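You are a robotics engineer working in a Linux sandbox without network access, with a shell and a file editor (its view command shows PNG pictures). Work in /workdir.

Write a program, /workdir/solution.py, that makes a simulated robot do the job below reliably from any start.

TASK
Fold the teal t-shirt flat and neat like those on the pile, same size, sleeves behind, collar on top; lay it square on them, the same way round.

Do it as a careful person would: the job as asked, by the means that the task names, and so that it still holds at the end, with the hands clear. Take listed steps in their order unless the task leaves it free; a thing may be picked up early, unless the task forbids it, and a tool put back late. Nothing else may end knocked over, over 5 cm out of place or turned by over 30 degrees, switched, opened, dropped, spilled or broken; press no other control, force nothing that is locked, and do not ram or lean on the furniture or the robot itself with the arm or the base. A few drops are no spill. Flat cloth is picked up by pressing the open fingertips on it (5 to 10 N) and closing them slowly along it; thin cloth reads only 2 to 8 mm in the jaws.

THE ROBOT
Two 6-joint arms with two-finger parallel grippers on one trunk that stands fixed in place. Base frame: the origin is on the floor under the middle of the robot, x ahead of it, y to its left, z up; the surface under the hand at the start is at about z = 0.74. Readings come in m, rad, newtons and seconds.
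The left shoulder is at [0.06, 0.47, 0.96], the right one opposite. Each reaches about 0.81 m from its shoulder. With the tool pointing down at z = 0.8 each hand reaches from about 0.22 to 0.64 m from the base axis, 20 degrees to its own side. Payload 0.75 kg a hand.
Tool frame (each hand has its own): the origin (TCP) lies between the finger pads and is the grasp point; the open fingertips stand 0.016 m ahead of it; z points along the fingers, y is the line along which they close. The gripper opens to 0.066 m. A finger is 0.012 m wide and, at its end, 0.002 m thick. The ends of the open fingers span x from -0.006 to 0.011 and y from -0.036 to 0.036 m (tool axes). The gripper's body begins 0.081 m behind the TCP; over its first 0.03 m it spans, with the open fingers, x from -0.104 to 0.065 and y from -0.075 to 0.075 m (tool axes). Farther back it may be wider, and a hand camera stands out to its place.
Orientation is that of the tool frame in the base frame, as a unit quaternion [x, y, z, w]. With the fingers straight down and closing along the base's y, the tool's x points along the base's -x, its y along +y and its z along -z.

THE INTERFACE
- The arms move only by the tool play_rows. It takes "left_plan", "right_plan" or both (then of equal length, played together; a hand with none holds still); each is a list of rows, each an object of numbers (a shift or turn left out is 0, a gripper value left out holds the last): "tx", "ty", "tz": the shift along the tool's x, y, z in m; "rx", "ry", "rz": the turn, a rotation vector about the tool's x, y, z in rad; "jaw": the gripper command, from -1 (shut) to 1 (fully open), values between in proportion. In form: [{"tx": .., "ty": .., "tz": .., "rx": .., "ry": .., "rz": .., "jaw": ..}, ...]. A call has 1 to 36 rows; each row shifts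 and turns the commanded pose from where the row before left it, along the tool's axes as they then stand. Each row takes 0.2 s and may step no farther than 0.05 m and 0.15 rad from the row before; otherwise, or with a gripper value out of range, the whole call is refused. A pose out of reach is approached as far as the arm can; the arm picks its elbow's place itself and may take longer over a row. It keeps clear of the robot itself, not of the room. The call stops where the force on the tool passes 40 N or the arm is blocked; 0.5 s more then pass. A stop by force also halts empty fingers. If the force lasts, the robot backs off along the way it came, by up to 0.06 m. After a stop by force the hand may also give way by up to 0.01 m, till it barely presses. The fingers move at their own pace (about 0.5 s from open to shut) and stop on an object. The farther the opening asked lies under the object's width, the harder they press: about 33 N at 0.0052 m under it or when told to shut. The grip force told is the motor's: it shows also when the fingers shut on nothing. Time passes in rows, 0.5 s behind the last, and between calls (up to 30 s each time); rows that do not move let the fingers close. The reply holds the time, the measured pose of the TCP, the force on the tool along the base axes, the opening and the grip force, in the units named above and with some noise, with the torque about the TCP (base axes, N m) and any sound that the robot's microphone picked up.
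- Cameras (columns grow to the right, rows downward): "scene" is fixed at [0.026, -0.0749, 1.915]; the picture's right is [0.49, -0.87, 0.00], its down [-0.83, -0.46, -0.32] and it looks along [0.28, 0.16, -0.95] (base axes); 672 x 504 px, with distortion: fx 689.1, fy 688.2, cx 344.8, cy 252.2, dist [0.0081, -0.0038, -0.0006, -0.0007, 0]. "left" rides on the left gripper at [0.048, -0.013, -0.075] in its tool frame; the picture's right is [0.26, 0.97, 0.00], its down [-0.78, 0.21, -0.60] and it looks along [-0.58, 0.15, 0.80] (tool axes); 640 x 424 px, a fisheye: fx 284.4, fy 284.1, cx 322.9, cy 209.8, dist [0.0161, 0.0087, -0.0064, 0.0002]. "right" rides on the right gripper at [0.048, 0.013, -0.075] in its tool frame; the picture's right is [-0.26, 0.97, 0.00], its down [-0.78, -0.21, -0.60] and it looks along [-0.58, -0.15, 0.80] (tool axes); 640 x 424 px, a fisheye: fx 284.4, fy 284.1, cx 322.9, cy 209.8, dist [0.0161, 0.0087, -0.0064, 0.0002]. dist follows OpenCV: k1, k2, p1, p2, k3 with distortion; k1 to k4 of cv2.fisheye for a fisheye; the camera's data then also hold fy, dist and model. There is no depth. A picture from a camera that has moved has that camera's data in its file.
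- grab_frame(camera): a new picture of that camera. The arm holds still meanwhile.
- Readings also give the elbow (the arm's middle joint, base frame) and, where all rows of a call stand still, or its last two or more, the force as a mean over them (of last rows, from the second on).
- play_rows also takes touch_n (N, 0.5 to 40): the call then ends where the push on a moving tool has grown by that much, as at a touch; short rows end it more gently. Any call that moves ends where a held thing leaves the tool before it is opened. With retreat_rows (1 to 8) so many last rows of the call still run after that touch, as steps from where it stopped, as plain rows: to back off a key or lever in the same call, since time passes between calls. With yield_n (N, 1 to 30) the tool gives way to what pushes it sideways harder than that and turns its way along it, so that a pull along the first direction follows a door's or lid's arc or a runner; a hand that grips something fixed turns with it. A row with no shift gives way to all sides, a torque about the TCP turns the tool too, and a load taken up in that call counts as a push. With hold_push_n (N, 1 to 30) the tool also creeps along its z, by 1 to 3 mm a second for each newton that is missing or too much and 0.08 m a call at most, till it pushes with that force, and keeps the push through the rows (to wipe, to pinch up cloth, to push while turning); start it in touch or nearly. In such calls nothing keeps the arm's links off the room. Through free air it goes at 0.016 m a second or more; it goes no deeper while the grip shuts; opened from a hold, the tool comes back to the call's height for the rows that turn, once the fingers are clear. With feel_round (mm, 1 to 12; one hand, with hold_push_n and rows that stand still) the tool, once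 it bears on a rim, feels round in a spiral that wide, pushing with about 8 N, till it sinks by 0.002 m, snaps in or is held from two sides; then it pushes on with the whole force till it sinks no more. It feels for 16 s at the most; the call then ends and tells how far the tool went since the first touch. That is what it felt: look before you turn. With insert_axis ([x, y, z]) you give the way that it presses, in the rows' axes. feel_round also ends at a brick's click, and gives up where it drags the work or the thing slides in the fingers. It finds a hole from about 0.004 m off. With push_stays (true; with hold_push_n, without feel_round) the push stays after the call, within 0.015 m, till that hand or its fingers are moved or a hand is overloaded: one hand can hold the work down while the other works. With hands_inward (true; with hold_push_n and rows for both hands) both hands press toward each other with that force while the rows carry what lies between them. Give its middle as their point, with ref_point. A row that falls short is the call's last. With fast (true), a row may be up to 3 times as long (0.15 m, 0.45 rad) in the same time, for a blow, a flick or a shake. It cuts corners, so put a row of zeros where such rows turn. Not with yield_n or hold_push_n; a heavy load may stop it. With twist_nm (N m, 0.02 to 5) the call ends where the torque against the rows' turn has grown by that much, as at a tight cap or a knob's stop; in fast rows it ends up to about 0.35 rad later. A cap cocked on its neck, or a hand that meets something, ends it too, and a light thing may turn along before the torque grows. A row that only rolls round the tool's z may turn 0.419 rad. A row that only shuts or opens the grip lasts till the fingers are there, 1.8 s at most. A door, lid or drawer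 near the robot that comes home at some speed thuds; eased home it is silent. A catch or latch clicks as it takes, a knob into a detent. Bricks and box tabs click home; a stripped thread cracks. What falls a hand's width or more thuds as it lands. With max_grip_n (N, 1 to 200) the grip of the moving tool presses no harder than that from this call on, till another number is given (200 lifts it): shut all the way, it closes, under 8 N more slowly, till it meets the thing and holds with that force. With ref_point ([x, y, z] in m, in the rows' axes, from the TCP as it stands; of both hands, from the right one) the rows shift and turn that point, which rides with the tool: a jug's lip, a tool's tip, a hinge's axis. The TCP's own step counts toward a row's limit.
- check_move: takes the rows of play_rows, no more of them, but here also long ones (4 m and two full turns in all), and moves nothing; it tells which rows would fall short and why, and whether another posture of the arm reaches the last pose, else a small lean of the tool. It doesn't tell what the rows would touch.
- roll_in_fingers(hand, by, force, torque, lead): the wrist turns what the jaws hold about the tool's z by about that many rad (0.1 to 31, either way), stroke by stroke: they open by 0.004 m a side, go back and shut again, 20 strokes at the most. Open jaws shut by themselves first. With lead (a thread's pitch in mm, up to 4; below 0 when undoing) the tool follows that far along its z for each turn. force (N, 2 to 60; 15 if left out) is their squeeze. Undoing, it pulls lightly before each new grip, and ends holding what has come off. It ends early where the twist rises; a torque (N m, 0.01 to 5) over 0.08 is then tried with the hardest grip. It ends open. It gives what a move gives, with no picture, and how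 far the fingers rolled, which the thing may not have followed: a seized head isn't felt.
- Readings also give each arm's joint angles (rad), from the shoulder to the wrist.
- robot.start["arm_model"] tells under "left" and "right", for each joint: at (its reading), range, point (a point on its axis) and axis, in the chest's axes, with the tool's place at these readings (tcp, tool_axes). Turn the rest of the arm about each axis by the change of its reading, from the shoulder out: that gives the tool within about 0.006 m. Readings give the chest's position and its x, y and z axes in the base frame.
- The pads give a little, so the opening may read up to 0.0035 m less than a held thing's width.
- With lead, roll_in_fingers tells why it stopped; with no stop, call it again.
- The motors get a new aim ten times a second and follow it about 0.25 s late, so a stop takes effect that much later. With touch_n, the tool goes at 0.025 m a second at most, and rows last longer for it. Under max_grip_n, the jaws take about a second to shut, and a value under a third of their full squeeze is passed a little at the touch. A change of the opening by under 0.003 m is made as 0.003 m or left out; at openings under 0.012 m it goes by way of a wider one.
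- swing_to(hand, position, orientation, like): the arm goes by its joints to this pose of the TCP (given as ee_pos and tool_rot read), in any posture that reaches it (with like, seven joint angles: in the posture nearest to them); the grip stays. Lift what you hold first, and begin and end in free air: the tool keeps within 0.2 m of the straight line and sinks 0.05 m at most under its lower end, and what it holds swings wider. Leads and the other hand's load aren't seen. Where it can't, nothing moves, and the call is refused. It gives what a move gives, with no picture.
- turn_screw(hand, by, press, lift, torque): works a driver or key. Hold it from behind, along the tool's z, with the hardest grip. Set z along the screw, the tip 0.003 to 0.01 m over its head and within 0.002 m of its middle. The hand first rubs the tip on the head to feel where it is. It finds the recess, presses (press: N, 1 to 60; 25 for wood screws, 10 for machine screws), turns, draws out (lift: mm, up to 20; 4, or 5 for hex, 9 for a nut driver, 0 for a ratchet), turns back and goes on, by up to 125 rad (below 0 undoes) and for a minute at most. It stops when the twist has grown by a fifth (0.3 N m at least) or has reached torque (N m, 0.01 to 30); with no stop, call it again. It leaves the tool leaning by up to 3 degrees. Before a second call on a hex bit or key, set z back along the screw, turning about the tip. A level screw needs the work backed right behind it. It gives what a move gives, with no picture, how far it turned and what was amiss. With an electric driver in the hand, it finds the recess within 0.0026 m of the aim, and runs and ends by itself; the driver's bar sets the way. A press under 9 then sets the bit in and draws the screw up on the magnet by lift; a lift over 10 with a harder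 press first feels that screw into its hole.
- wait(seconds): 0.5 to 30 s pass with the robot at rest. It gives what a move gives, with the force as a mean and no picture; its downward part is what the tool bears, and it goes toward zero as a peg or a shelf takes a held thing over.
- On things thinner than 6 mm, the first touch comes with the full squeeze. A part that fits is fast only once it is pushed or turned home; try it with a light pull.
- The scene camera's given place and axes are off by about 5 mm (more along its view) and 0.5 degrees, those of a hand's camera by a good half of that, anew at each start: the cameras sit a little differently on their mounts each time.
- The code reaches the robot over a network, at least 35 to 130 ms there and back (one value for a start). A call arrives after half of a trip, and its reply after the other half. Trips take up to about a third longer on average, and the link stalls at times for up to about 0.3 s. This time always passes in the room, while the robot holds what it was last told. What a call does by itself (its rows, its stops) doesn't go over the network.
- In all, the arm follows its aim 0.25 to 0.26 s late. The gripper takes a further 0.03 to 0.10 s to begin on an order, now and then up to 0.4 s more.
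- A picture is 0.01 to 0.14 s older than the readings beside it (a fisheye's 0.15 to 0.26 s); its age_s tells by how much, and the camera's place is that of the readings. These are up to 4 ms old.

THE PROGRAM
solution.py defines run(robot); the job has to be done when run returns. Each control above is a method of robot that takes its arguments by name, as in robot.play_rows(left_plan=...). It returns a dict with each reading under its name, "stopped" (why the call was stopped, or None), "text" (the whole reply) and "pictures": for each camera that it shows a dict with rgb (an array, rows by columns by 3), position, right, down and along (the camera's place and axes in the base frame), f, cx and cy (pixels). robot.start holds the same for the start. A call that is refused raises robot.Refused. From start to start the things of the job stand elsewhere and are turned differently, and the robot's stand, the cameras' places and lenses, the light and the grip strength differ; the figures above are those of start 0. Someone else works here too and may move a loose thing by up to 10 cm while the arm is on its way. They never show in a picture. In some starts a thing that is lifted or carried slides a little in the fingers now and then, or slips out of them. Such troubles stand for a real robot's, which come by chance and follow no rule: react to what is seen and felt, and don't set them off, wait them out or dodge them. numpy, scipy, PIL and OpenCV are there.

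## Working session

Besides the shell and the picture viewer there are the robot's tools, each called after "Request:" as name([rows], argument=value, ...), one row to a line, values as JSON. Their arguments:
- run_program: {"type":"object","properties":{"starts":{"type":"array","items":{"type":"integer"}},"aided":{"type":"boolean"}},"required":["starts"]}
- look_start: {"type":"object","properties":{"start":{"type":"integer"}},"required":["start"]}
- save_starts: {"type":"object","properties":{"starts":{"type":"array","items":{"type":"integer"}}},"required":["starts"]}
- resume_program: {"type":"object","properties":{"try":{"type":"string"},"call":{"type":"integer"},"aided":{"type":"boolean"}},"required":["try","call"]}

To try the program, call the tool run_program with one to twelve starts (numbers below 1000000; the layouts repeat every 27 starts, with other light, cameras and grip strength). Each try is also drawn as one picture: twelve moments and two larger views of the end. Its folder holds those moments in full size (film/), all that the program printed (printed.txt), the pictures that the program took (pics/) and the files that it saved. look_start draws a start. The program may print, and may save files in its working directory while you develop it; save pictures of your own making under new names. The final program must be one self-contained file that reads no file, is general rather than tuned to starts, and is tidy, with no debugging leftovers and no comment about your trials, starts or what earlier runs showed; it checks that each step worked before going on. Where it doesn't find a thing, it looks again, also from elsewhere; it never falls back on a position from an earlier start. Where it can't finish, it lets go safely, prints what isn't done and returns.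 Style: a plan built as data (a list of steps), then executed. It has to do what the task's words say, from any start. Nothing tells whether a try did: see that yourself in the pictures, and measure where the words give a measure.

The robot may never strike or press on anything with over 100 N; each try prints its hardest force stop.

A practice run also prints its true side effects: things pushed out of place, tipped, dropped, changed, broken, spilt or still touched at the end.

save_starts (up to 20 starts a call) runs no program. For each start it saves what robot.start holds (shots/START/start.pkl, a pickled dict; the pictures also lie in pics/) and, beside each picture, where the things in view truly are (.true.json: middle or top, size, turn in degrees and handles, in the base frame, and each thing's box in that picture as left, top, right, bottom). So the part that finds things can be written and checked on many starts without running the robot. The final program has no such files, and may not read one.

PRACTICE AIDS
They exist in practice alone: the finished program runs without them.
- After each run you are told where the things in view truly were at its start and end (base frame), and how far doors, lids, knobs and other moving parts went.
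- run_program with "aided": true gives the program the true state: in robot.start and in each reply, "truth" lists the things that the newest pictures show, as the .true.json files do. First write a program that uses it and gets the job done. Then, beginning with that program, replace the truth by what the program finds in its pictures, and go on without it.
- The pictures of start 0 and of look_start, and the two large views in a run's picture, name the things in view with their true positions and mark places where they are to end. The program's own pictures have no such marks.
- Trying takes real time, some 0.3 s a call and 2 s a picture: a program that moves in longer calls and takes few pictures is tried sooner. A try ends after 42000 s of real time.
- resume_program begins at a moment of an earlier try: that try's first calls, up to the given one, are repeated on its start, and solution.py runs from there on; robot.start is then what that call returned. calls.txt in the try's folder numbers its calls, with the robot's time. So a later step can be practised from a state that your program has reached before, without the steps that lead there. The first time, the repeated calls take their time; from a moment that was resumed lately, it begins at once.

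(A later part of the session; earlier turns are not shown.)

View /workdir/pics/m.png

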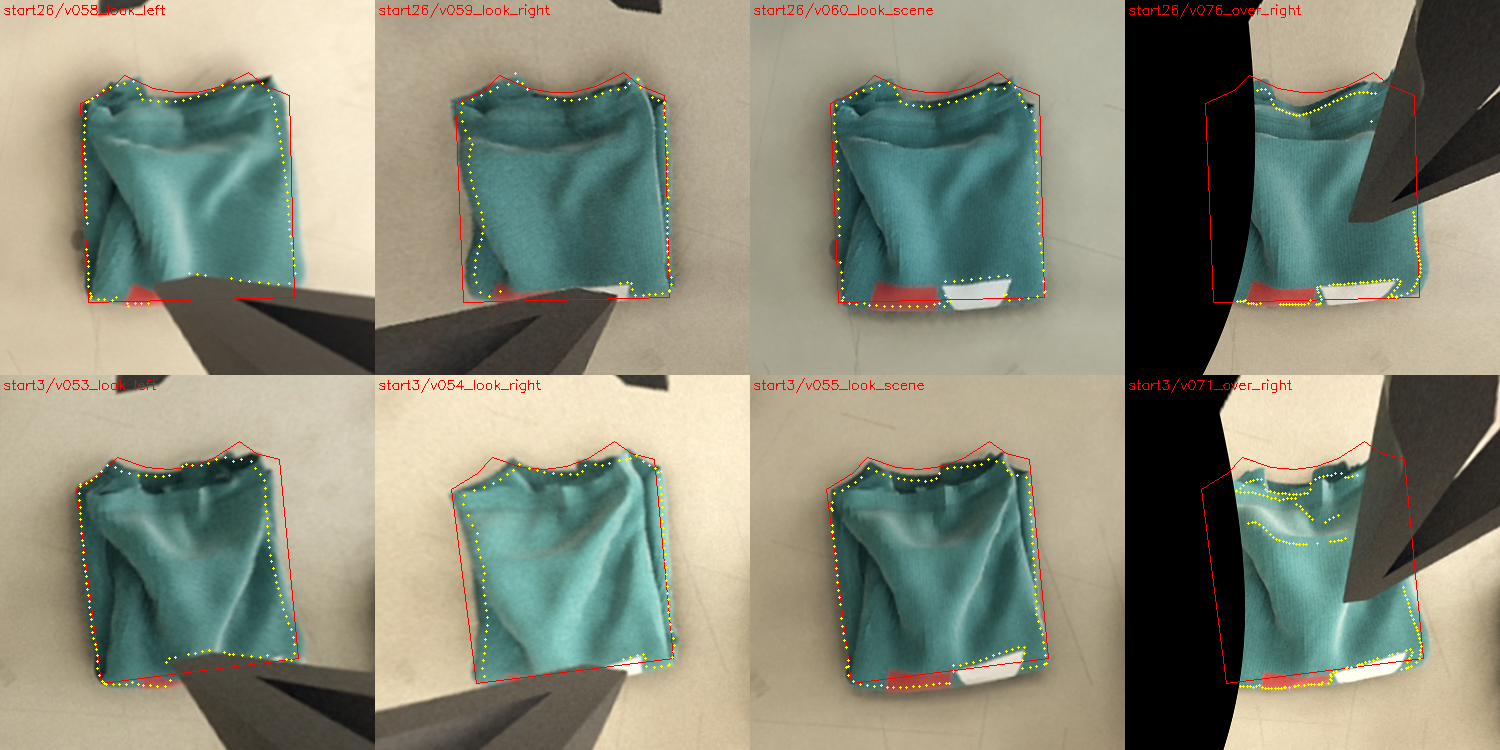

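```bash
cd /workdir/dev; ls -la; cat core.py
```

```text
total 256
drwxr-xr-x 2 agent agent  4096 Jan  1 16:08 .
drwxr-xr-x 8 agent agent  4096 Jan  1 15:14 ..
-rw-r--r-- 1 agent agent   496 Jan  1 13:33 build.py
-rw-r--r-- 1 agent agent  1123 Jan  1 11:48 calib.py
-rw-r--r-- 1 agent agent  3009 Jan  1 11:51 calib2.py
-rw-r--r-- 1 agent agent  1998 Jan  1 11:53 calib3.py
-rw-r--r-- 1 agent agent  2865 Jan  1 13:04 calib4.py
-rw-r--r-- 1 agent agent 11159 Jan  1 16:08 core.py
-rw-r--r-- 1 agent agent  8698 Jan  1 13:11 core_old.py
-rw-r--r-- 1 agent agent  8844 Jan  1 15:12 core_v2.py
-rw-r--r-- 1 agent agent   745 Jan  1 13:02 cover.py
-rw-r--r-- 1 agent agent  3728 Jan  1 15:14 devlib.py
-rw-r--r-- 1 agent agent  1145 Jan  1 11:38 e1.py
-rw-r--r-- 1 agent agent  1133 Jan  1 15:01 e10.py
-rw-r--r-- 1 agent agent   443 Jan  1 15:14 e11.py
-rw-r--r-- 1 agent agent  1091 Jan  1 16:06 e12.py
-rw-r--r-- 1 agent agent   928 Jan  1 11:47 e2.py
-rw-r--r-- 1 agent agent   876 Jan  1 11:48 e3.py
-rw-r--r-- 1 agent agent  2891 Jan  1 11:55 e4.py
-rw-r--r-- 1 agent agent   827 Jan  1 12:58 e5.py
-rw-r--r-- 1 agent agent  3401 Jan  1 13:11 e6.py
-rw-r--r-- 1 agent agent   895 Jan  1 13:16 e7.py
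-rw-r--r-- 1 agent agent   866 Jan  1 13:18 e8.py
-rw-r--r-- 1 agent agent  2173 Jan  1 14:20 e9.py
-rw-r--r-- 1 agent agent   824 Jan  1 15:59 endv.py
-rw-r--r-- 1 agent agent  1161 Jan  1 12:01 fric.py
-rw-r--r-- 1 agent agent  1754 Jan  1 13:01 fric2.py
-rw-r--r-- 1 agent agent  1289 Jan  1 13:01 fric3.py
-rw-r--r-- 1 agent agent  1186 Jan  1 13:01 fric4.py
-rw-r--r-- 1 agent agent  1121 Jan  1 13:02 fric5.py
-rw-r--r-- 1 agent agent  3952 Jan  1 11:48 geo.py
-rw-r--r-- 1 agent agent 20012 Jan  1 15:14 job.py
-rw-r--r-- 1 agent agent  7700 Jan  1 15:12 job_old.py
-rw-r--r-- 1 agent agent   569 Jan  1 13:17 kfit.py
-rw-r--r-- 1 agent agent   974 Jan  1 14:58 lay.py
-rw-r--r-- 1 agent agent  3437 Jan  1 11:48 lib0.py
-rw-r--r-- 1 agent agent   618 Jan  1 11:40 mont.py
-rw-r--r-- 1 agent agent   995 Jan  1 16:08 ov.py
-rw-r--r-- 1 agent agent  1223 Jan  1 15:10 pl.py
-rw-r--r-- 1 agent agent  1020 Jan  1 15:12 pl2.py
-rw-r--r-- 1 agent agent 16022 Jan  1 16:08 rig.py
-rw-r--r-- 1 agent agent 10075 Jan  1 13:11 rig_old.py
-rw-r--r-- 1 agent agent 12824 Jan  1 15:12 rig_v2.py
-rw-r--r-- 1 agent agent   669 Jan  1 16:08 t1.py
-rw-r--r-- 1 agent agent  1945 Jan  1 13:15 vm.py
import numpy as np
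import cv2
from scipy.spatial.transform import Rotation

HANDS = ("left", "right")
SIDE = {"left": 1.0, "right": -1.0}
OTHER = {"left": "right", "right": "left"}
TABLE = 0.74            # height of the table top
CLOTH = TABLE + 0.003   # height of the edge of a flat garment
PILE_HEIGHT = 0.04
PILE_EDGE = TABLE + PILE_HEIGHT - 0.01   # height at which the pile's outline is seen
TIP = 0.016             # the fingertips stand this far ahead of the TCP
FULL_OPENING = 0.066
DEG = np.pi / 180


def mirrored(half):
    return np.array(half + [(u, -v) for u, v in half[::-1]])


# Outlines as (toward the collar, sideways): the open t-shirt from its hem, a folded one from its middle.
SHIRT = mirrored([(0.0, 0.1345), (0.2065, 0.1345), (0.1905, 0.173), (0.264, 0.2175), (0.2915, 0.175),
                  (0.3215, 0.115), (0.3465, 0.058), (0.357, 0.046), (0.3465, 0.025), (0.343, 0.008)])
FOLDED = mirrored([(-0.085, 0.055), (-0.07, 0.069), (0.0, 0.076), (0.062, 0.077), (0.074, 0.052),
                   (0.085, 0.041), (0.076, 0.02)])


# ---------------------------------------------------------------- geometry

def turn(vector):
    """Rotation matrix of a rotation vector."""
    return cv2.Rodrigues(np.asarray(vector, float))[0]


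def turn_of(matrix):
    """Rotation vector of a rotation matrix."""
    return Rotation.from_matrix(matrix).as_rotvec()


def unit(angle):
    return np.array([np.cos(angle), np.sin(angle)])


class Frame:
    """A place on the table: u runs along the heading, v to its left."""

    def __init__(self, x, y, heading):
        self.origin, self.heading = np.array([x, y], float), float(heading)
        self.axes = np.array([unit(heading), unit(heading + np.pi / 2)])

    def to_base(self, points):
        return self.origin + np.asarray(points, float) @ self.axes

    def to_own(self, points):
        return (np.asarray(points, float) - self.origin) @ self.axes.T

    def numbers(self):
        return np.r_[self.origin, self.heading]

    def toward(self, other, share):
        return Frame(*(self.numbers() + share * (other.numbers() - self.numbers())))

    def grid(self, half_length, half_width, step):
        """Points of the table around the origin, by rows and columns."""
        u, v = np.arange(-half_length, half_length, step), np.arange(-half_width, half_width, step)
        return self.to_base(np.stack(np.meshgrid(u, v, indexing="ij"), -1))


def outside_by(polygon, points):
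    """Signed distance of points from a clockwise polygon (positive outside), and its gradient."""
    points, sides = np.reshape(points, (-1, 2)), np.roll(polygon, -1, 0) - polygon
    rel = points[:, None] - polygon
    along = np.clip((rel * sides).sum(-1) / (sides * sides).sum(-1), 0, 1)
    off = rel - along[..., None] * sides
    nearest = (off * off).sum(-1).argmin(1)
    off, side = off[np.arange(len(points)), nearest], sides[nearest]
    sign = np.where(side[:, 0] * off[:, 1] > side[:, 1] * off[:, 0], 1.0, -1.0)
    distance = (np.linalg.norm(off, axis=1) + 1e-9) * sign
    return distance, off / distance[:, None]


# ---------------------------------------------------------------- arms

class Chain:
    """Kinematics of one arm's six turning joints, in the base frame."""
    USED = [0, 1, 3, 4, 5, 6]

    def __init__(self, model, chest):
        self.at = np.array(model["at"])[self.USED]
        self.range = np.array(model["range"])[self.USED]
        self.points = np.array(model["point"])[self.USED] + chest
        axes = np.array(model["axis"])[self.USED]
        self.axes = axes / np.linalg.norm(axes, axis=1, keepdims=True)
        self.tcp = np.array(model["tcp"]) + chest
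        self.tool = Rotation.from_matrix(np.array(model["tool_axes"]).T).as_matrix()
        self.shoulder = self.points[1]

    def solve(self, q):
        """TCP, tool axes and Jacobian at these joint angles."""
        rot, shift, axes, points = np.eye(3), np.zeros(3), [], []
        for axis, point, angle in zip(self.axes, self.points, q - self.at):
            axes.append(rot @ axis)
            points.append(rot @ point + shift)
            rot = rot @ turn(axis * angle)
            shift = points[-1] - rot @ point
        tcp, axes = rot @ self.tcp + shift, np.array(axes)
        return tcp, rot @ self.tool, np.hstack([np.cross(axes, tcp - np.array(points)), axes]).T

    def forward(self, q):
        return self.solve(q)[:2]

    def inverse(self, position, axes, q):
        """Joint angles near q for a pose, or None."""
        q = np.array(q, float)
        for _ in range(30):
            tcp, rot, jacobian = self.solve(q)
            error = np.r_[position - tcp, turn_of(axes @ rot.T)]
            if np.abs(error).max() < 1e-4:
                return q
            step = np.linalg.solve(jacobian.T @ jacobian + 1e-6 * np.eye(6), jacobian.T @ error)
            q += step * min(1.0, 0.4 / np.abs(step).max())
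        return None


# ---------------------------------------------------------------- cameras

class View:
    """One picture with the place and axes (rows: right, down, along) of its camera."""

    def __init__(self, name, picture, joints=None):
        self.name, self.joints, self.rgb = name, joints, np.asarray(picture["rgb"])
        self.position = np.array(picture["position"], float)
        self.axes = Rotation.from_matrix([picture[k] for k in ("right", "down", "along")]).as_matrix()
        self.told = (self.position, self.axes)
        self.focal = np.array([picture["f"], picture.get("fy", picture["f"])])
        self.centre = np.array([picture["cx"], picture["cy"]])
        self.dist = np.array(picture.get("dist", np.zeros(5)), float)
        self.fisheye = picture.get("model") == "fisheye"

    def _bend(self, angle):
        k, a2 = self.dist, angle * angle
        return 1 + a2 * (k[0] + a2 * (k[1] + a2 * (k[2] + a2 * k[3])))

    def _distort(self, xy):
        k, x, y = self.dist, xy[..., 0], xy[..., 1]
        r2 = x * x + y * y
        gain = 1 + r2 * (k[0] + r2 * (k[1] + r2 * k[4]))
        return np.stack([x * gain + 2 * k[2] * x * y + k[3] * (r2 + 2 * x * x),
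                         y * gain + k[2] * (r2 + 2 * y * y) + 2 * k[3] * x * y], -1)

    def pixels(self, points):
        own = (np.asarray(points, float) - self.position) @ self.axes.T
        if self.fisheye:
            radius = np.linalg.norm(own[..., :2], axis=-1, keepdims=True) + 1e-9
            angle = np.minimum(np.arctan2(radius, own[..., 2:]), 1.6)
            flat = own[..., :2] * angle * self._bend(angle) / radius
        else:
            flat = self._distort(np.clip(own[..., :2] / np.maximum(own[..., 2:], 1e-3), -1.5, 1.5))
        return flat * self.focal + self.centre

    def rays(self, pixels):
        """Unit rays of pixels, in the camera's own axes."""
        seen = (np.asarray(pixels, float) - self.centre) / self.focal
        if self.fisheye:
            radius = np.linalg.norm(seen, axis=-1, keepdims=True) + 1e-9
            angle = radius
            for _ in range(5):
                angle = radius / self._bend(angle)
            return np.concatenate([seen / radius * np.sin(angle), np.cos(angle)], -1)
        flat = seen
        for _ in range(5):
            flat = flat + seen - self._distort(flat)
        rays = np.concatenate([flat, np.ones_like(flat[..., :1])], -1)
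        return rays / np.linalg.norm(rays, axis=-1, keepdims=True)


def shown_at(view, mask, grid, height):
    """What a mask of the picture holds at a grid of points on a level."""
    pixels = view.pixels(np.dstack([grid, np.full(grid.shape[:2], height)])).astype(np.float32)
    return cv2.remap(mask.astype(np.uint8), pixels[..., 0], pixels[..., 1], cv2.INTER_NEAREST) > 0


def meet_level(position, axes, rays, height):
    """Where a camera's rays meet a level plane, and how far off that is."""
    rays = rays @ axes
    reach = (height - position[2]) / np.minimum(rays[..., 2], -0.05)
    return position[:2] + reach[..., None] * rays[..., :2], reach


def colours(rgb):
    """Masks of a picture's teal cloth, the yellow and red of its print and the table; and its teal-ness."""
    red, green, blue = cv2.GaussianBlur(rgb.astype(np.float32), (0, 0), 0.8).transpose(2, 0, 1)
    teal = (np.minimum(green, blue) - red > 0.14 * (np.maximum(green, blue) + 25)) & (blue < 1.3 * green)
    teal = cv2.morphologyEx(teal.astype(np.uint8), cv2.MORPH_OPEN, np.ones((3, 3))) > 0
    level = np.median(green[teal]) if teal.any() else 120.0
    bright = (green > 0.92 * level) | (green > 0.65 * level) & (red > 1.1 * blue)
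    return {"teal": teal, "red": (red > 1.5 * green + 10) & (blue > 0.7 * green),
            "yellow": (green - blue > 0.28 * green + 8) & (red > 0.9 * green) & (red < 1.3 * green),
            "table": ~teal & bright & (blue > 0.55 * red) & (green > 0.75 * red),
            "tealness": (green + blue) / 2 - red}


def cloth_edges(view, spacing=4):
    """Pixels (to a fraction) where cloth borders on bare table, and the way out from each."""
    seen = colours(view.rgb)
    beside = cv2.dilate(seen["teal"].astype(np.uint8), np.ones((41, 41))) > 0
    cloth = cv2.morphologyEx((seen["teal"] | seen["red"] & beside).astype(np.uint8), cv2.MORPH_CLOSE, np.ones((5, 5)))
    found, steps = [np.zeros((0, 4))], np.arange(-4.0, 7.1, 0.5)
    for contour in cv2.findContours(cloth, cv2.RETR_EXTERNAL, cv2.CHAIN_APPROX_NONE)[0]:
        line = contour[:, 0].astype(np.float32)
        if len(line) < 60:
            continue
        ahead = np.roll(line, -4, 0) - np.roll(line, 4, 0)
        normal = np.c_[-ahead[:, 1], ahead[:, 0]] / (np.linalg.norm(ahead, axis=1, keepdims=True) + 1e-6)
        line, normal = line[::spacing], normal[::spacing]
        probes = (line[:, None] + steps[:, None] * normal[:, None]).astype(np.float32)
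        profile, on_table, on_cloth = (
            cv2.remap(image.astype(np.float32), probes[..., 0], probes[..., 1], cv2.INTER_LINEAR)
            for image in (seen["tealness"], seen["table"], cloth))
        profile = np.abs(profile[:, :17] - profile[:, 15:18].mean(1, keepdims=True))
        within = np.clip(0.5 + (profile - profile[:, :3].mean(1, keepdims=True) / 2) / 12, 0, 1)
        offset = steps[0] - 0.25 + 0.5 * within.sum(1)
        good = (on_table[:, -6:].min(1) > 0.5) & (on_cloth[:, :3].min(1) > 0.5)
        found.append(np.c_[line + offset[:, None] * normal, normal][good])
    return np.hsplit(np.vstack(found), 2)


def edge_points(views, thickness=0.0, base=CLOTH):
    """Where on the table pictures show the outline of cloth of this thickness."""
    found = []
    for view in views:
        pixels, normals = cloth_edges(view)
        points, along = (meet_level(view.position, view.axes, view.rays(p), base)[0]
                         for p in (pixels, pixels + normals[:, ::-1] * (1, -1)))
        out = (along - points)[:, ::-1] * (1, -1)
        out /= np.linalg.norm(out, axis=1, keepdims=True) + 1e-9
        slant = (points - view.position[:2]) / (view.position[2] - base)
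        facing_away = (out * slant).sum(1, keepdims=True) > 0
        found.append(points - slant * thickness * np.where(facing_away, 0.85, 0.3))
    return np.vstack(found)
```

```bash
cd /workdir/dev; cat rig.py
```

```text
# ---------------------------------------------------------------- moving

class Trouble(Exception):
    """A step did not work out."""


XY, Z, HEADING, LEAN, OPENING, PUSH = slice(0, 2), 2, 3, slice(4, 6), 6, 7
PARTS = {"xy": XY, "height": Z, "heading": HEADING, "lean": LEAN, "opening": OPENING, "push": PUSH}
STIFFNESS = np.array([240.0, 240, 240, 130, 130, 100])   # of the joints, N m / rad
DOWN = np.diag([-1.0, 1.0, -1.0])


def pose(xy, height, heading=0.0, lean=(0.0, 0.0), opening=FULL_OPENING):
    """A hand's pose: the point between the fingertips, its height over the table, the heading
    (square to the closing line), the way and angle by which the fingers point off the vertical,
    the opening, and the downward push."""
    return np.array([*xy, height, heading, *lean, opening, 0.0], float)


def changed(p, **parts):
    p = p.copy()
    for name, value in parts.items():
        p[PARTS[name]] = value
    return p


def tool_axes(p):
    return turn([p[LEAN][1], -p[LEAN][0], 0]) @ turn([0, 0, p[HEADING]]) @ DOWN


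def tips_from_tcp(axes):
    """From the TCP to the point between the fingertips, at the height of their lower corners."""
    return TIP * axes[:, 2] + [0, 0, min(0.011 * axes[2, 0], -0.006 * axes[2, 0]) - TABLE]


def tcp_of(p):
    return p[:3] - tips_from_tcp(tool_axes(p))


def drawn_back(p, distance):
    """The pose moved back along the fingers."""
    return p - np.r_[distance * tool_axes(p)[:, 2], np.zeros(5)]


class Rig:
    """The robot, commanded in true poses: its joint and camera errors are allowed for."""

    def __init__(self, robot):
        self.robot, self.reading = robot, robot.start
        chest = np.array(robot.start["chest position"], float)
        self.chain = {h: Chain(robot.start["arm_model"][h], chest) for h in HANDS}
        self.errors = {"left": np.zeros(12), "right": np.zeros(12), "scene": np.zeros(6)}
        self.mount, self.command, self.at = {}, {}, {}
        for hand in HANDS:
            view = View(hand, robot.start["pictures"][hand])
            tcp, axes = self.read_pose(hand)
            self.mount[hand] = (axes.T @ (view.position - tcp), view.axes @ axes)
            self.at[hand] = pose((0, 0), 0)
            self.take_stock(hand)

    def read_pose(self, hand):
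        return (np.array(self.reading[hand + "_ee_pos"], float),
                Rotation.from_quat(self.reading[hand + "_tool_rot"]).as_matrix())

    def joints(self, hand):
        return np.array(self.reading[hand + "_joint angles"], float)[Chain.USED]

    def width(self, hand):
        return self.reading[hand + "_gripper_width"]

    def measured(self, hand):
        """The hand's true pose now."""
        tcp, axes = self.chain[hand].forward(self.joints(hand) + self.errors[hand][:6])
        off = axes[:2, 2]
        lean = off / (np.linalg.norm(off) + 1e-9) * np.arccos(np.clip(-axes[2, 2], -1, 1))
        heading = turn_of(turn([-lean[1], lean[0], 0]) @ axes @ DOWN)[2]
        heading += 2 * np.pi * np.round((self.at[hand][HEADING] - heading) / (2 * np.pi))
        return np.r_[tcp + tips_from_tcp(axes), heading, lean, self.width(hand), 0.0]

    def take_stock(self, hand):
        """Go on from where the hand is, after a move that was cut short."""
        self.command[hand] = (*self.read_pose(hand), self.joints(hand), np.zeros(6))
        self.at[hand] = changed(self.measured(hand), opening=self.at[hand][OPENING])

    def spare_reach(self, hand, p):
        """How much farther out from the shoulder the wrist could go."""
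        wrist = tcp_of(p) - 0.2 * tool_axes(p)[:, 2] - self.chain[hand].shoulder
        out, up = np.hypot(wrist[0], wrist[1]), wrist[2]
        if up < 0.094:
            return 0.302 + np.sqrt(max(0.09 - (up - 0.047) ** 2, 0)) - out
        return np.sqrt(max(0.606 ** 2 - up * up, 0)) - out

    def leaned(self, hand, p, along=None, spare=0.02):
        """The pose with the fingers leaned just enough to reach it, if need be only along one line."""
        way = p[XY] - self.chain[hand].shoulder[:2]
        if along is not None:
            way = unit(along) * (way @ unit(along))
        way = way / np.linalg.norm(way)
        tries = [changed(p, lean=p[LEAN] + way * angle) for angle in np.arange(0, 49, 1.5) * DEG]
        return max(tries, key=lambda t: min(self.spare_reach(hand, t), spare))

    def rows(self, hand, poses):
        """Rows for these poses. Each joint is led by as much as its friction makes it trail."""
        chain, offset = self.chain[hand], self.errors[hand][:6]
        (tcp, axes, joints, way), rows = self.command[hand], []
        for p in poses:
            goal = chain.inverse(tcp_of(p), tool_axes(p), joints + offset)
            if goal is None:
                raise Trouble(f"the {hand} hand cannot reach {np.round(p[XY], 2)}")
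            lever = np.linalg.norm((tcp_of(p) - 0.2 * tool_axes(p)[:, 2] - chain.shoulder)[:2])
            friction = np.array([0.13, 1.5 * lever, 0.42, 0.1, 0.17, 0.22]) * DEG
            sag = np.array([0, 0.73 - 2 * lever, -0.33, 0, 0.2, 0]) * DEG
            way = np.clip(way + 3 * (goal - offset - joints) / friction, -1, 1)
            joints = goal - offset
            give = -p[PUSH] * chain.solve(goal)[2][2] / STIFFNESS
            next_tcp, next_axes = chain.forward(joints + way * friction + sag + give)
            step = np.r_[axes.T @ (next_tcp - tcp), turn_of(axes.T @ next_axes),
                         np.clip(2 * p[OPENING] / FULL_OPENING - 1, -1, 1)]
            rows.append(dict(zip(("tx", "ty", "tz", "rx", "ry", "rz", "jaw"), step.tolist())))
            tcp, axes = next_tcp, next_axes
        return rows, (tcp, axes, joints, way)

    def play(self, paths, **options):
        """Play lists of poses, one row each; tells whether all rows ran in full."""
        count = max(len(path) for path in paths.values())
        for first in range(0, count, 36):
            parts = {h: (list(path) + [path[-1]] * count)[first:min(first + 36, count)]
                     for h, path in paths.items()}
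            made = {h: self.rows(h, part) for h, part in parts.items()}
            self.reading = self.robot.play_rows(**{h + "_plan": m[0] for h, m in made.items()}, **options)
            for hand, (_, command) in made.items():
                self.command[hand], self.at[hand] = command, parts[hand][-1]
            short = self.reading["stopped"] or "out of reach" in self.reading["text"]
            self.note(list(made), short)  # DEV
            if short:
                for hand in made:
                    self.take_stock(hand)
                return False
        return True

    def through(self, goals, speed, spin):
        """Rows along straight legs through each hand's goal poses, the hands keeping in step."""
        goals = {h: np.atleast_2d(g) for h, g in goals.items()}
        paths = {h: [self.at[h]] for h in goals}
        for leg in range(max(len(g) for g in goals.values())):
            steps = {h: g[min(leg, len(g) - 1)] - paths[h][-1] for h, g in goals.items()}
            seconds = max(max(np.linalg.norm(s[:3]) / speed, np.linalg.norm(s[3:6]) / spin,
                              abs(s[OPENING]) / 0.08, abs(s[PUSH]) / 15)
                          for s in steps.values())
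            count = max(1, int(np.ceil(seconds / 0.2 - 0.05)))
            for hand, step in steps.items():
                start = paths[hand][-1]
                paths[hand] += [start + step * k / count for k in range(1, count + 1)]
        return {h: path[1:] for h, path in paths.items()}

    def move(self, goals, speed=0.15, spin=0.55, **options):
        return self.play(self.through(goals, speed, spin), **options)

    def can_reach(self, hand, poses):
        """Whether the arm could go through these poses from where it is."""
        try:
            text = self.robot.check_move(**{hand + "_plan": self.rows(hand, poses)[0]})["text"]
        except (Trouble, self.robot.Refused) as e:
            say('   check', e)  # DEV
            return False
        say('   check', text[:300])  # DEV
        return "would fall short" not in text

    def place(self, view, errors=None):
        """The true place and axes of a picture's camera."""
        errors = self.errors[view.name] if errors is None else errors
        if view.name == "scene":
            return view.told[0] + errors[3:], view.told[1] @ turn(errors[:3])
        tcp, axes = self.chain[view.name].forward(view.joints + errors[:6])
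        spot, look = self.mount[view.name]
        return tcp + axes @ (spot + errors[9:]), look @ turn(errors[6:9]) @ axes.T

    def look(self, camera):
        if camera != "scene":
            self.reading = self.robot.wait(seconds=0.5)
        view = View(camera, self.robot.grab_frame(camera=camera)["pictures"][camera])
        if camera != "scene":
            spot, look = self.mount[camera]
            axes = view.axes.T @ look
            view.joints = self.chain[camera].inverse(view.position - axes @ spot, axes, self.joints(camera))
        view.position, view.axes = self.place(view)
        self.keep(view)  # DEV
        return view

    def parked(self, hand):
        return pose((0.32, 0.44 * SIDE[hand]), 0.20, -30 * DEG * SIDE[hand])

    def park(self):
        self.move({hand: self.parked(hand) for hand in HANDS})

    def view_from(self, hand, target, height, heading, tilt=0.0):
        """A picture of a place from a hand's camera, with the other hand out of the way."""
        back = (height + 0.09) * np.tan(18 * DEG + tilt) - 0.048 - 0.09 * np.sin(tilt)
        xy = np.asarray(target) - unit(heading) * back
        xy[0] = max(xy[0], 0.29 if height < 0.13 else 0.25)
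        for _ in range(40):
            p = self.leaned(hand, pose(xy, height, heading, unit(heading) * tilt), spare=0.025)
            if self.spare_reach(hand, p) > 0.024 and np.linalg.norm(p[LEAN]) < max(tilt + 5 * DEG, 20 * DEG):
                break
            xy = xy + (self.chain[hand].shoulder[:2] - xy) * 0.025
        self.move({hand: p, OTHER[hand]: self.parked(OTHER[hand])})
        return self.look(hand)


# ---------------------------------------------------------------- finding things

ERROR_SIZES = {"scene": np.r_[[0.4 * DEG] * 3, 0.004, 0.004, 0.008],
               "left": np.r_[np.array([1.5, 1, 1, 4, 3, 4, 0.3, 0.3, 0.3]) * DEG, [0.003] * 3]}
ERROR_SIZES["right"] = ERROR_SIZES["left"]


def fit_shape(shape, guess, leeway, points, first_gate=0.04):
    """The numbers with which an outline best runs through the points, and which points it meets."""
    guess, leeway = np.array(guess, float), np.array(leeway, float)
    numbers = guess
    for gate in np.geomspace(first_gate, 0.003, 16):
        miss = outside_by(shape(numbers), points)[0]
        weight = 1 / (1 + (miss / gate) ** 2) / 0.005
        slope = np.array([np.clip(outside_by(shape(numbers + 1e-4 * step), points)[0] - miss, -1e-4, 1e-4)
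                          for step in np.diag(leeway)]) * weight / 1e-4
        numbers = numbers - leeway * np.linalg.solve(slope @ slope.T + np.eye(len(guess)),
                                                     slope @ (miss * weight) + (numbers - guess) / leeway)
    return numbers, np.abs(outside_by(shape(numbers), points)[0]) < 0.005


def cut_off(polygon, beyond):
    """What is left of a polygon without the part where the linear measure is positive."""
    kept = []
    for a, b, far_a, far_b in zip(polygon, np.roll(polygon, -1, 0), beyond, np.roll(beyond, -1)):
        if far_a <= 0:
            kept.append(a)
        if far_a * far_b < 0:
            kept.append(a + (b - a) * far_a / (far_a - far_b))
    return np.array(kept)


# A shirt is told by: its frame, each side's width at the hem and at the shoulder, and where it begins.
WIDTHS, BEGIN = {"left": slice(3, 5), "right": slice(5, 7)}, 7
UNFOLDED = np.array([0.3, 0.3, 0.3, 0.3, -0.01])


def shirt_shape(numbers):
    outline = cut_off(SHIRT, numbers[BEGIN] - SHIRT[:, 0])
    for side in HANDS:
        low, high = numbers[WIDTHS[side]]
        outline = cut_off(outline, SIDE[side] * outline[:, 1] - low - (high - low) * outline[:, 0] / 0.335)
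    return Frame(*numbers[:3]).to_base(outline)


def fit_shirt(guesses, points, first_gate=0.04):
    """The best of the fits from these guesses, and which points it meets."""
    return max((fit_shape(shirt_shape, g, np.r_[0.1, 0.1, 0.3, np.where(np.isclose(g[3:], UNFOLDED), 1e-9, 0.01)],
                          points, first_gate) for g in guesses), key=lambda fit: fit[1].sum())


def other_cloth(views, shirt):
    """The middle of the largest patch of teal on the table that is not the shirt, or None."""
    grid = Frame(0.5, 0, 0).grid(0.35, 0.75, 0.01)
    seen = np.zeros(grid.shape[:2], np.float32)
    for view in views:
        at = np.argwhere(shown_at(view, colours(view.rgb)["teal"], grid, PILE_EDGE))
        spots = grid[tuple(at.T)]
        below = spots + (spots - view.position[:2]) * (PILE_EDGE - CLOTH) / (view.position[2] - PILE_EDGE)
        seen[tuple(at[outside_by(shirt_shape(shirt), below)[0] > 0.02].T)] += 1
    share = cv2.GaussianBlur(np.sqrt(seen), (0, 0), 5)
    return grid[np.unravel_index(share.argmax(), share.shape)] if share.max() > 0.25 else None


def fit_folded(views, near, top):
    """The frame of a folded shirt that lies print up around a place, or None."""
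    grid = Frame(*near, 0).grid(0.17, 0.17, 0.002)
    yellow, red = (grid[np.any([shown_at(v, colours(v.rgb)[colour], grid, top) for v in views], 0)]
                   for colour in ("yellow", "red"))
    if len(yellow) < 100 or len(red) < 30:
        return None
    yellow, red = np.median(yellow, 0), np.median(red, 0)
    heading = np.arctan2(*(yellow - red)[::-1]) - 33 * DEG
    guess = np.r_[Frame(*yellow, heading).to_base((0.038, -0.013)), heading]
    points = edge_points(views, 0.02, top - 0.022)
    numbers, met = fit_shape(lambda n: Frame(*n).to_base(FOLDED), guess, (0.01, 0.01, 0.1),
                             points[np.linalg.norm(points - guess[:2], axis=1) < 0.14], 0.02)
    return Frame(*numbers) if met.sum() > 15 else None


def calibrate(rig, views, shirt):
    """Fit the joint and camera errors, and the shirt's place, to pictures of the open shirt."""
    names = ("scene", "left", "right")
    cuts = np.cumsum([len(ERROR_SIZES[n]) for n in names])
    sizes = np.concatenate([ERROR_SIZES[n] for n in names] + [[1.0] * 3])
    slots = dict(zip(names + ("shirt",), np.split(np.arange(len(sizes)), cuts)))
    seen = [(view, view.rays(cloth_edges(view)[0])) for view in views]

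    def landed(x, view, rays):
        points, reach = meet_level(*rig.place(view, x[slots[view.name]]), rays, CLOTH)
        return Frame(*x[-3:]).to_own(points), reach

    x = np.concatenate([rig.errors[n] for n in names] + [shirt.numbers()])
    for gate in np.geomspace(0.04, 0.004, 18):
        curvature, gradient, misses = np.eye(len(x)), np.r_[(x / sizes)[:-3], 0, 0, 0], []
        for view, rays in seen:
            if len(rays) < 20:
                continue
            points, reach = landed(x, view, rays)
            miss, normal = outside_by(SHIRT, points)
            weight = min(1, np.sqrt(60 / len(rays))) / (0.001 + reach / view.focal[0]) / (1 + (miss / gate) ** 2)
            slope = np.zeros((len(x), len(rays)))
            for k in np.r_[slots[view.name], slots["shirt"]]:
                moved = landed(x + 1e-4 * sizes * (np.arange(len(x)) == k), view, rays)[0]
                slope[k] = ((moved - points) * normal).sum(1) * weight / 1e-4
            curvature += slope @ slope.T
            gradient += slope @ (miss * weight)
            misses.append(np.abs(miss[np.abs(miss) < 0.02]))
        x = x - np.linalg.solve(curvature, gradient) * sizes
    rig.errors.update({name: x[slots[name]] for name in names})
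    for hand in HANDS:
        rig.at[hand] = changed(rig.measured(hand), opening=rig.at[hand][OPENING])
    for view in views:
        view.position, view.axes = rig.place(view)
    return Frame(*x[-3:]), np.median(np.concatenate(misses))
```

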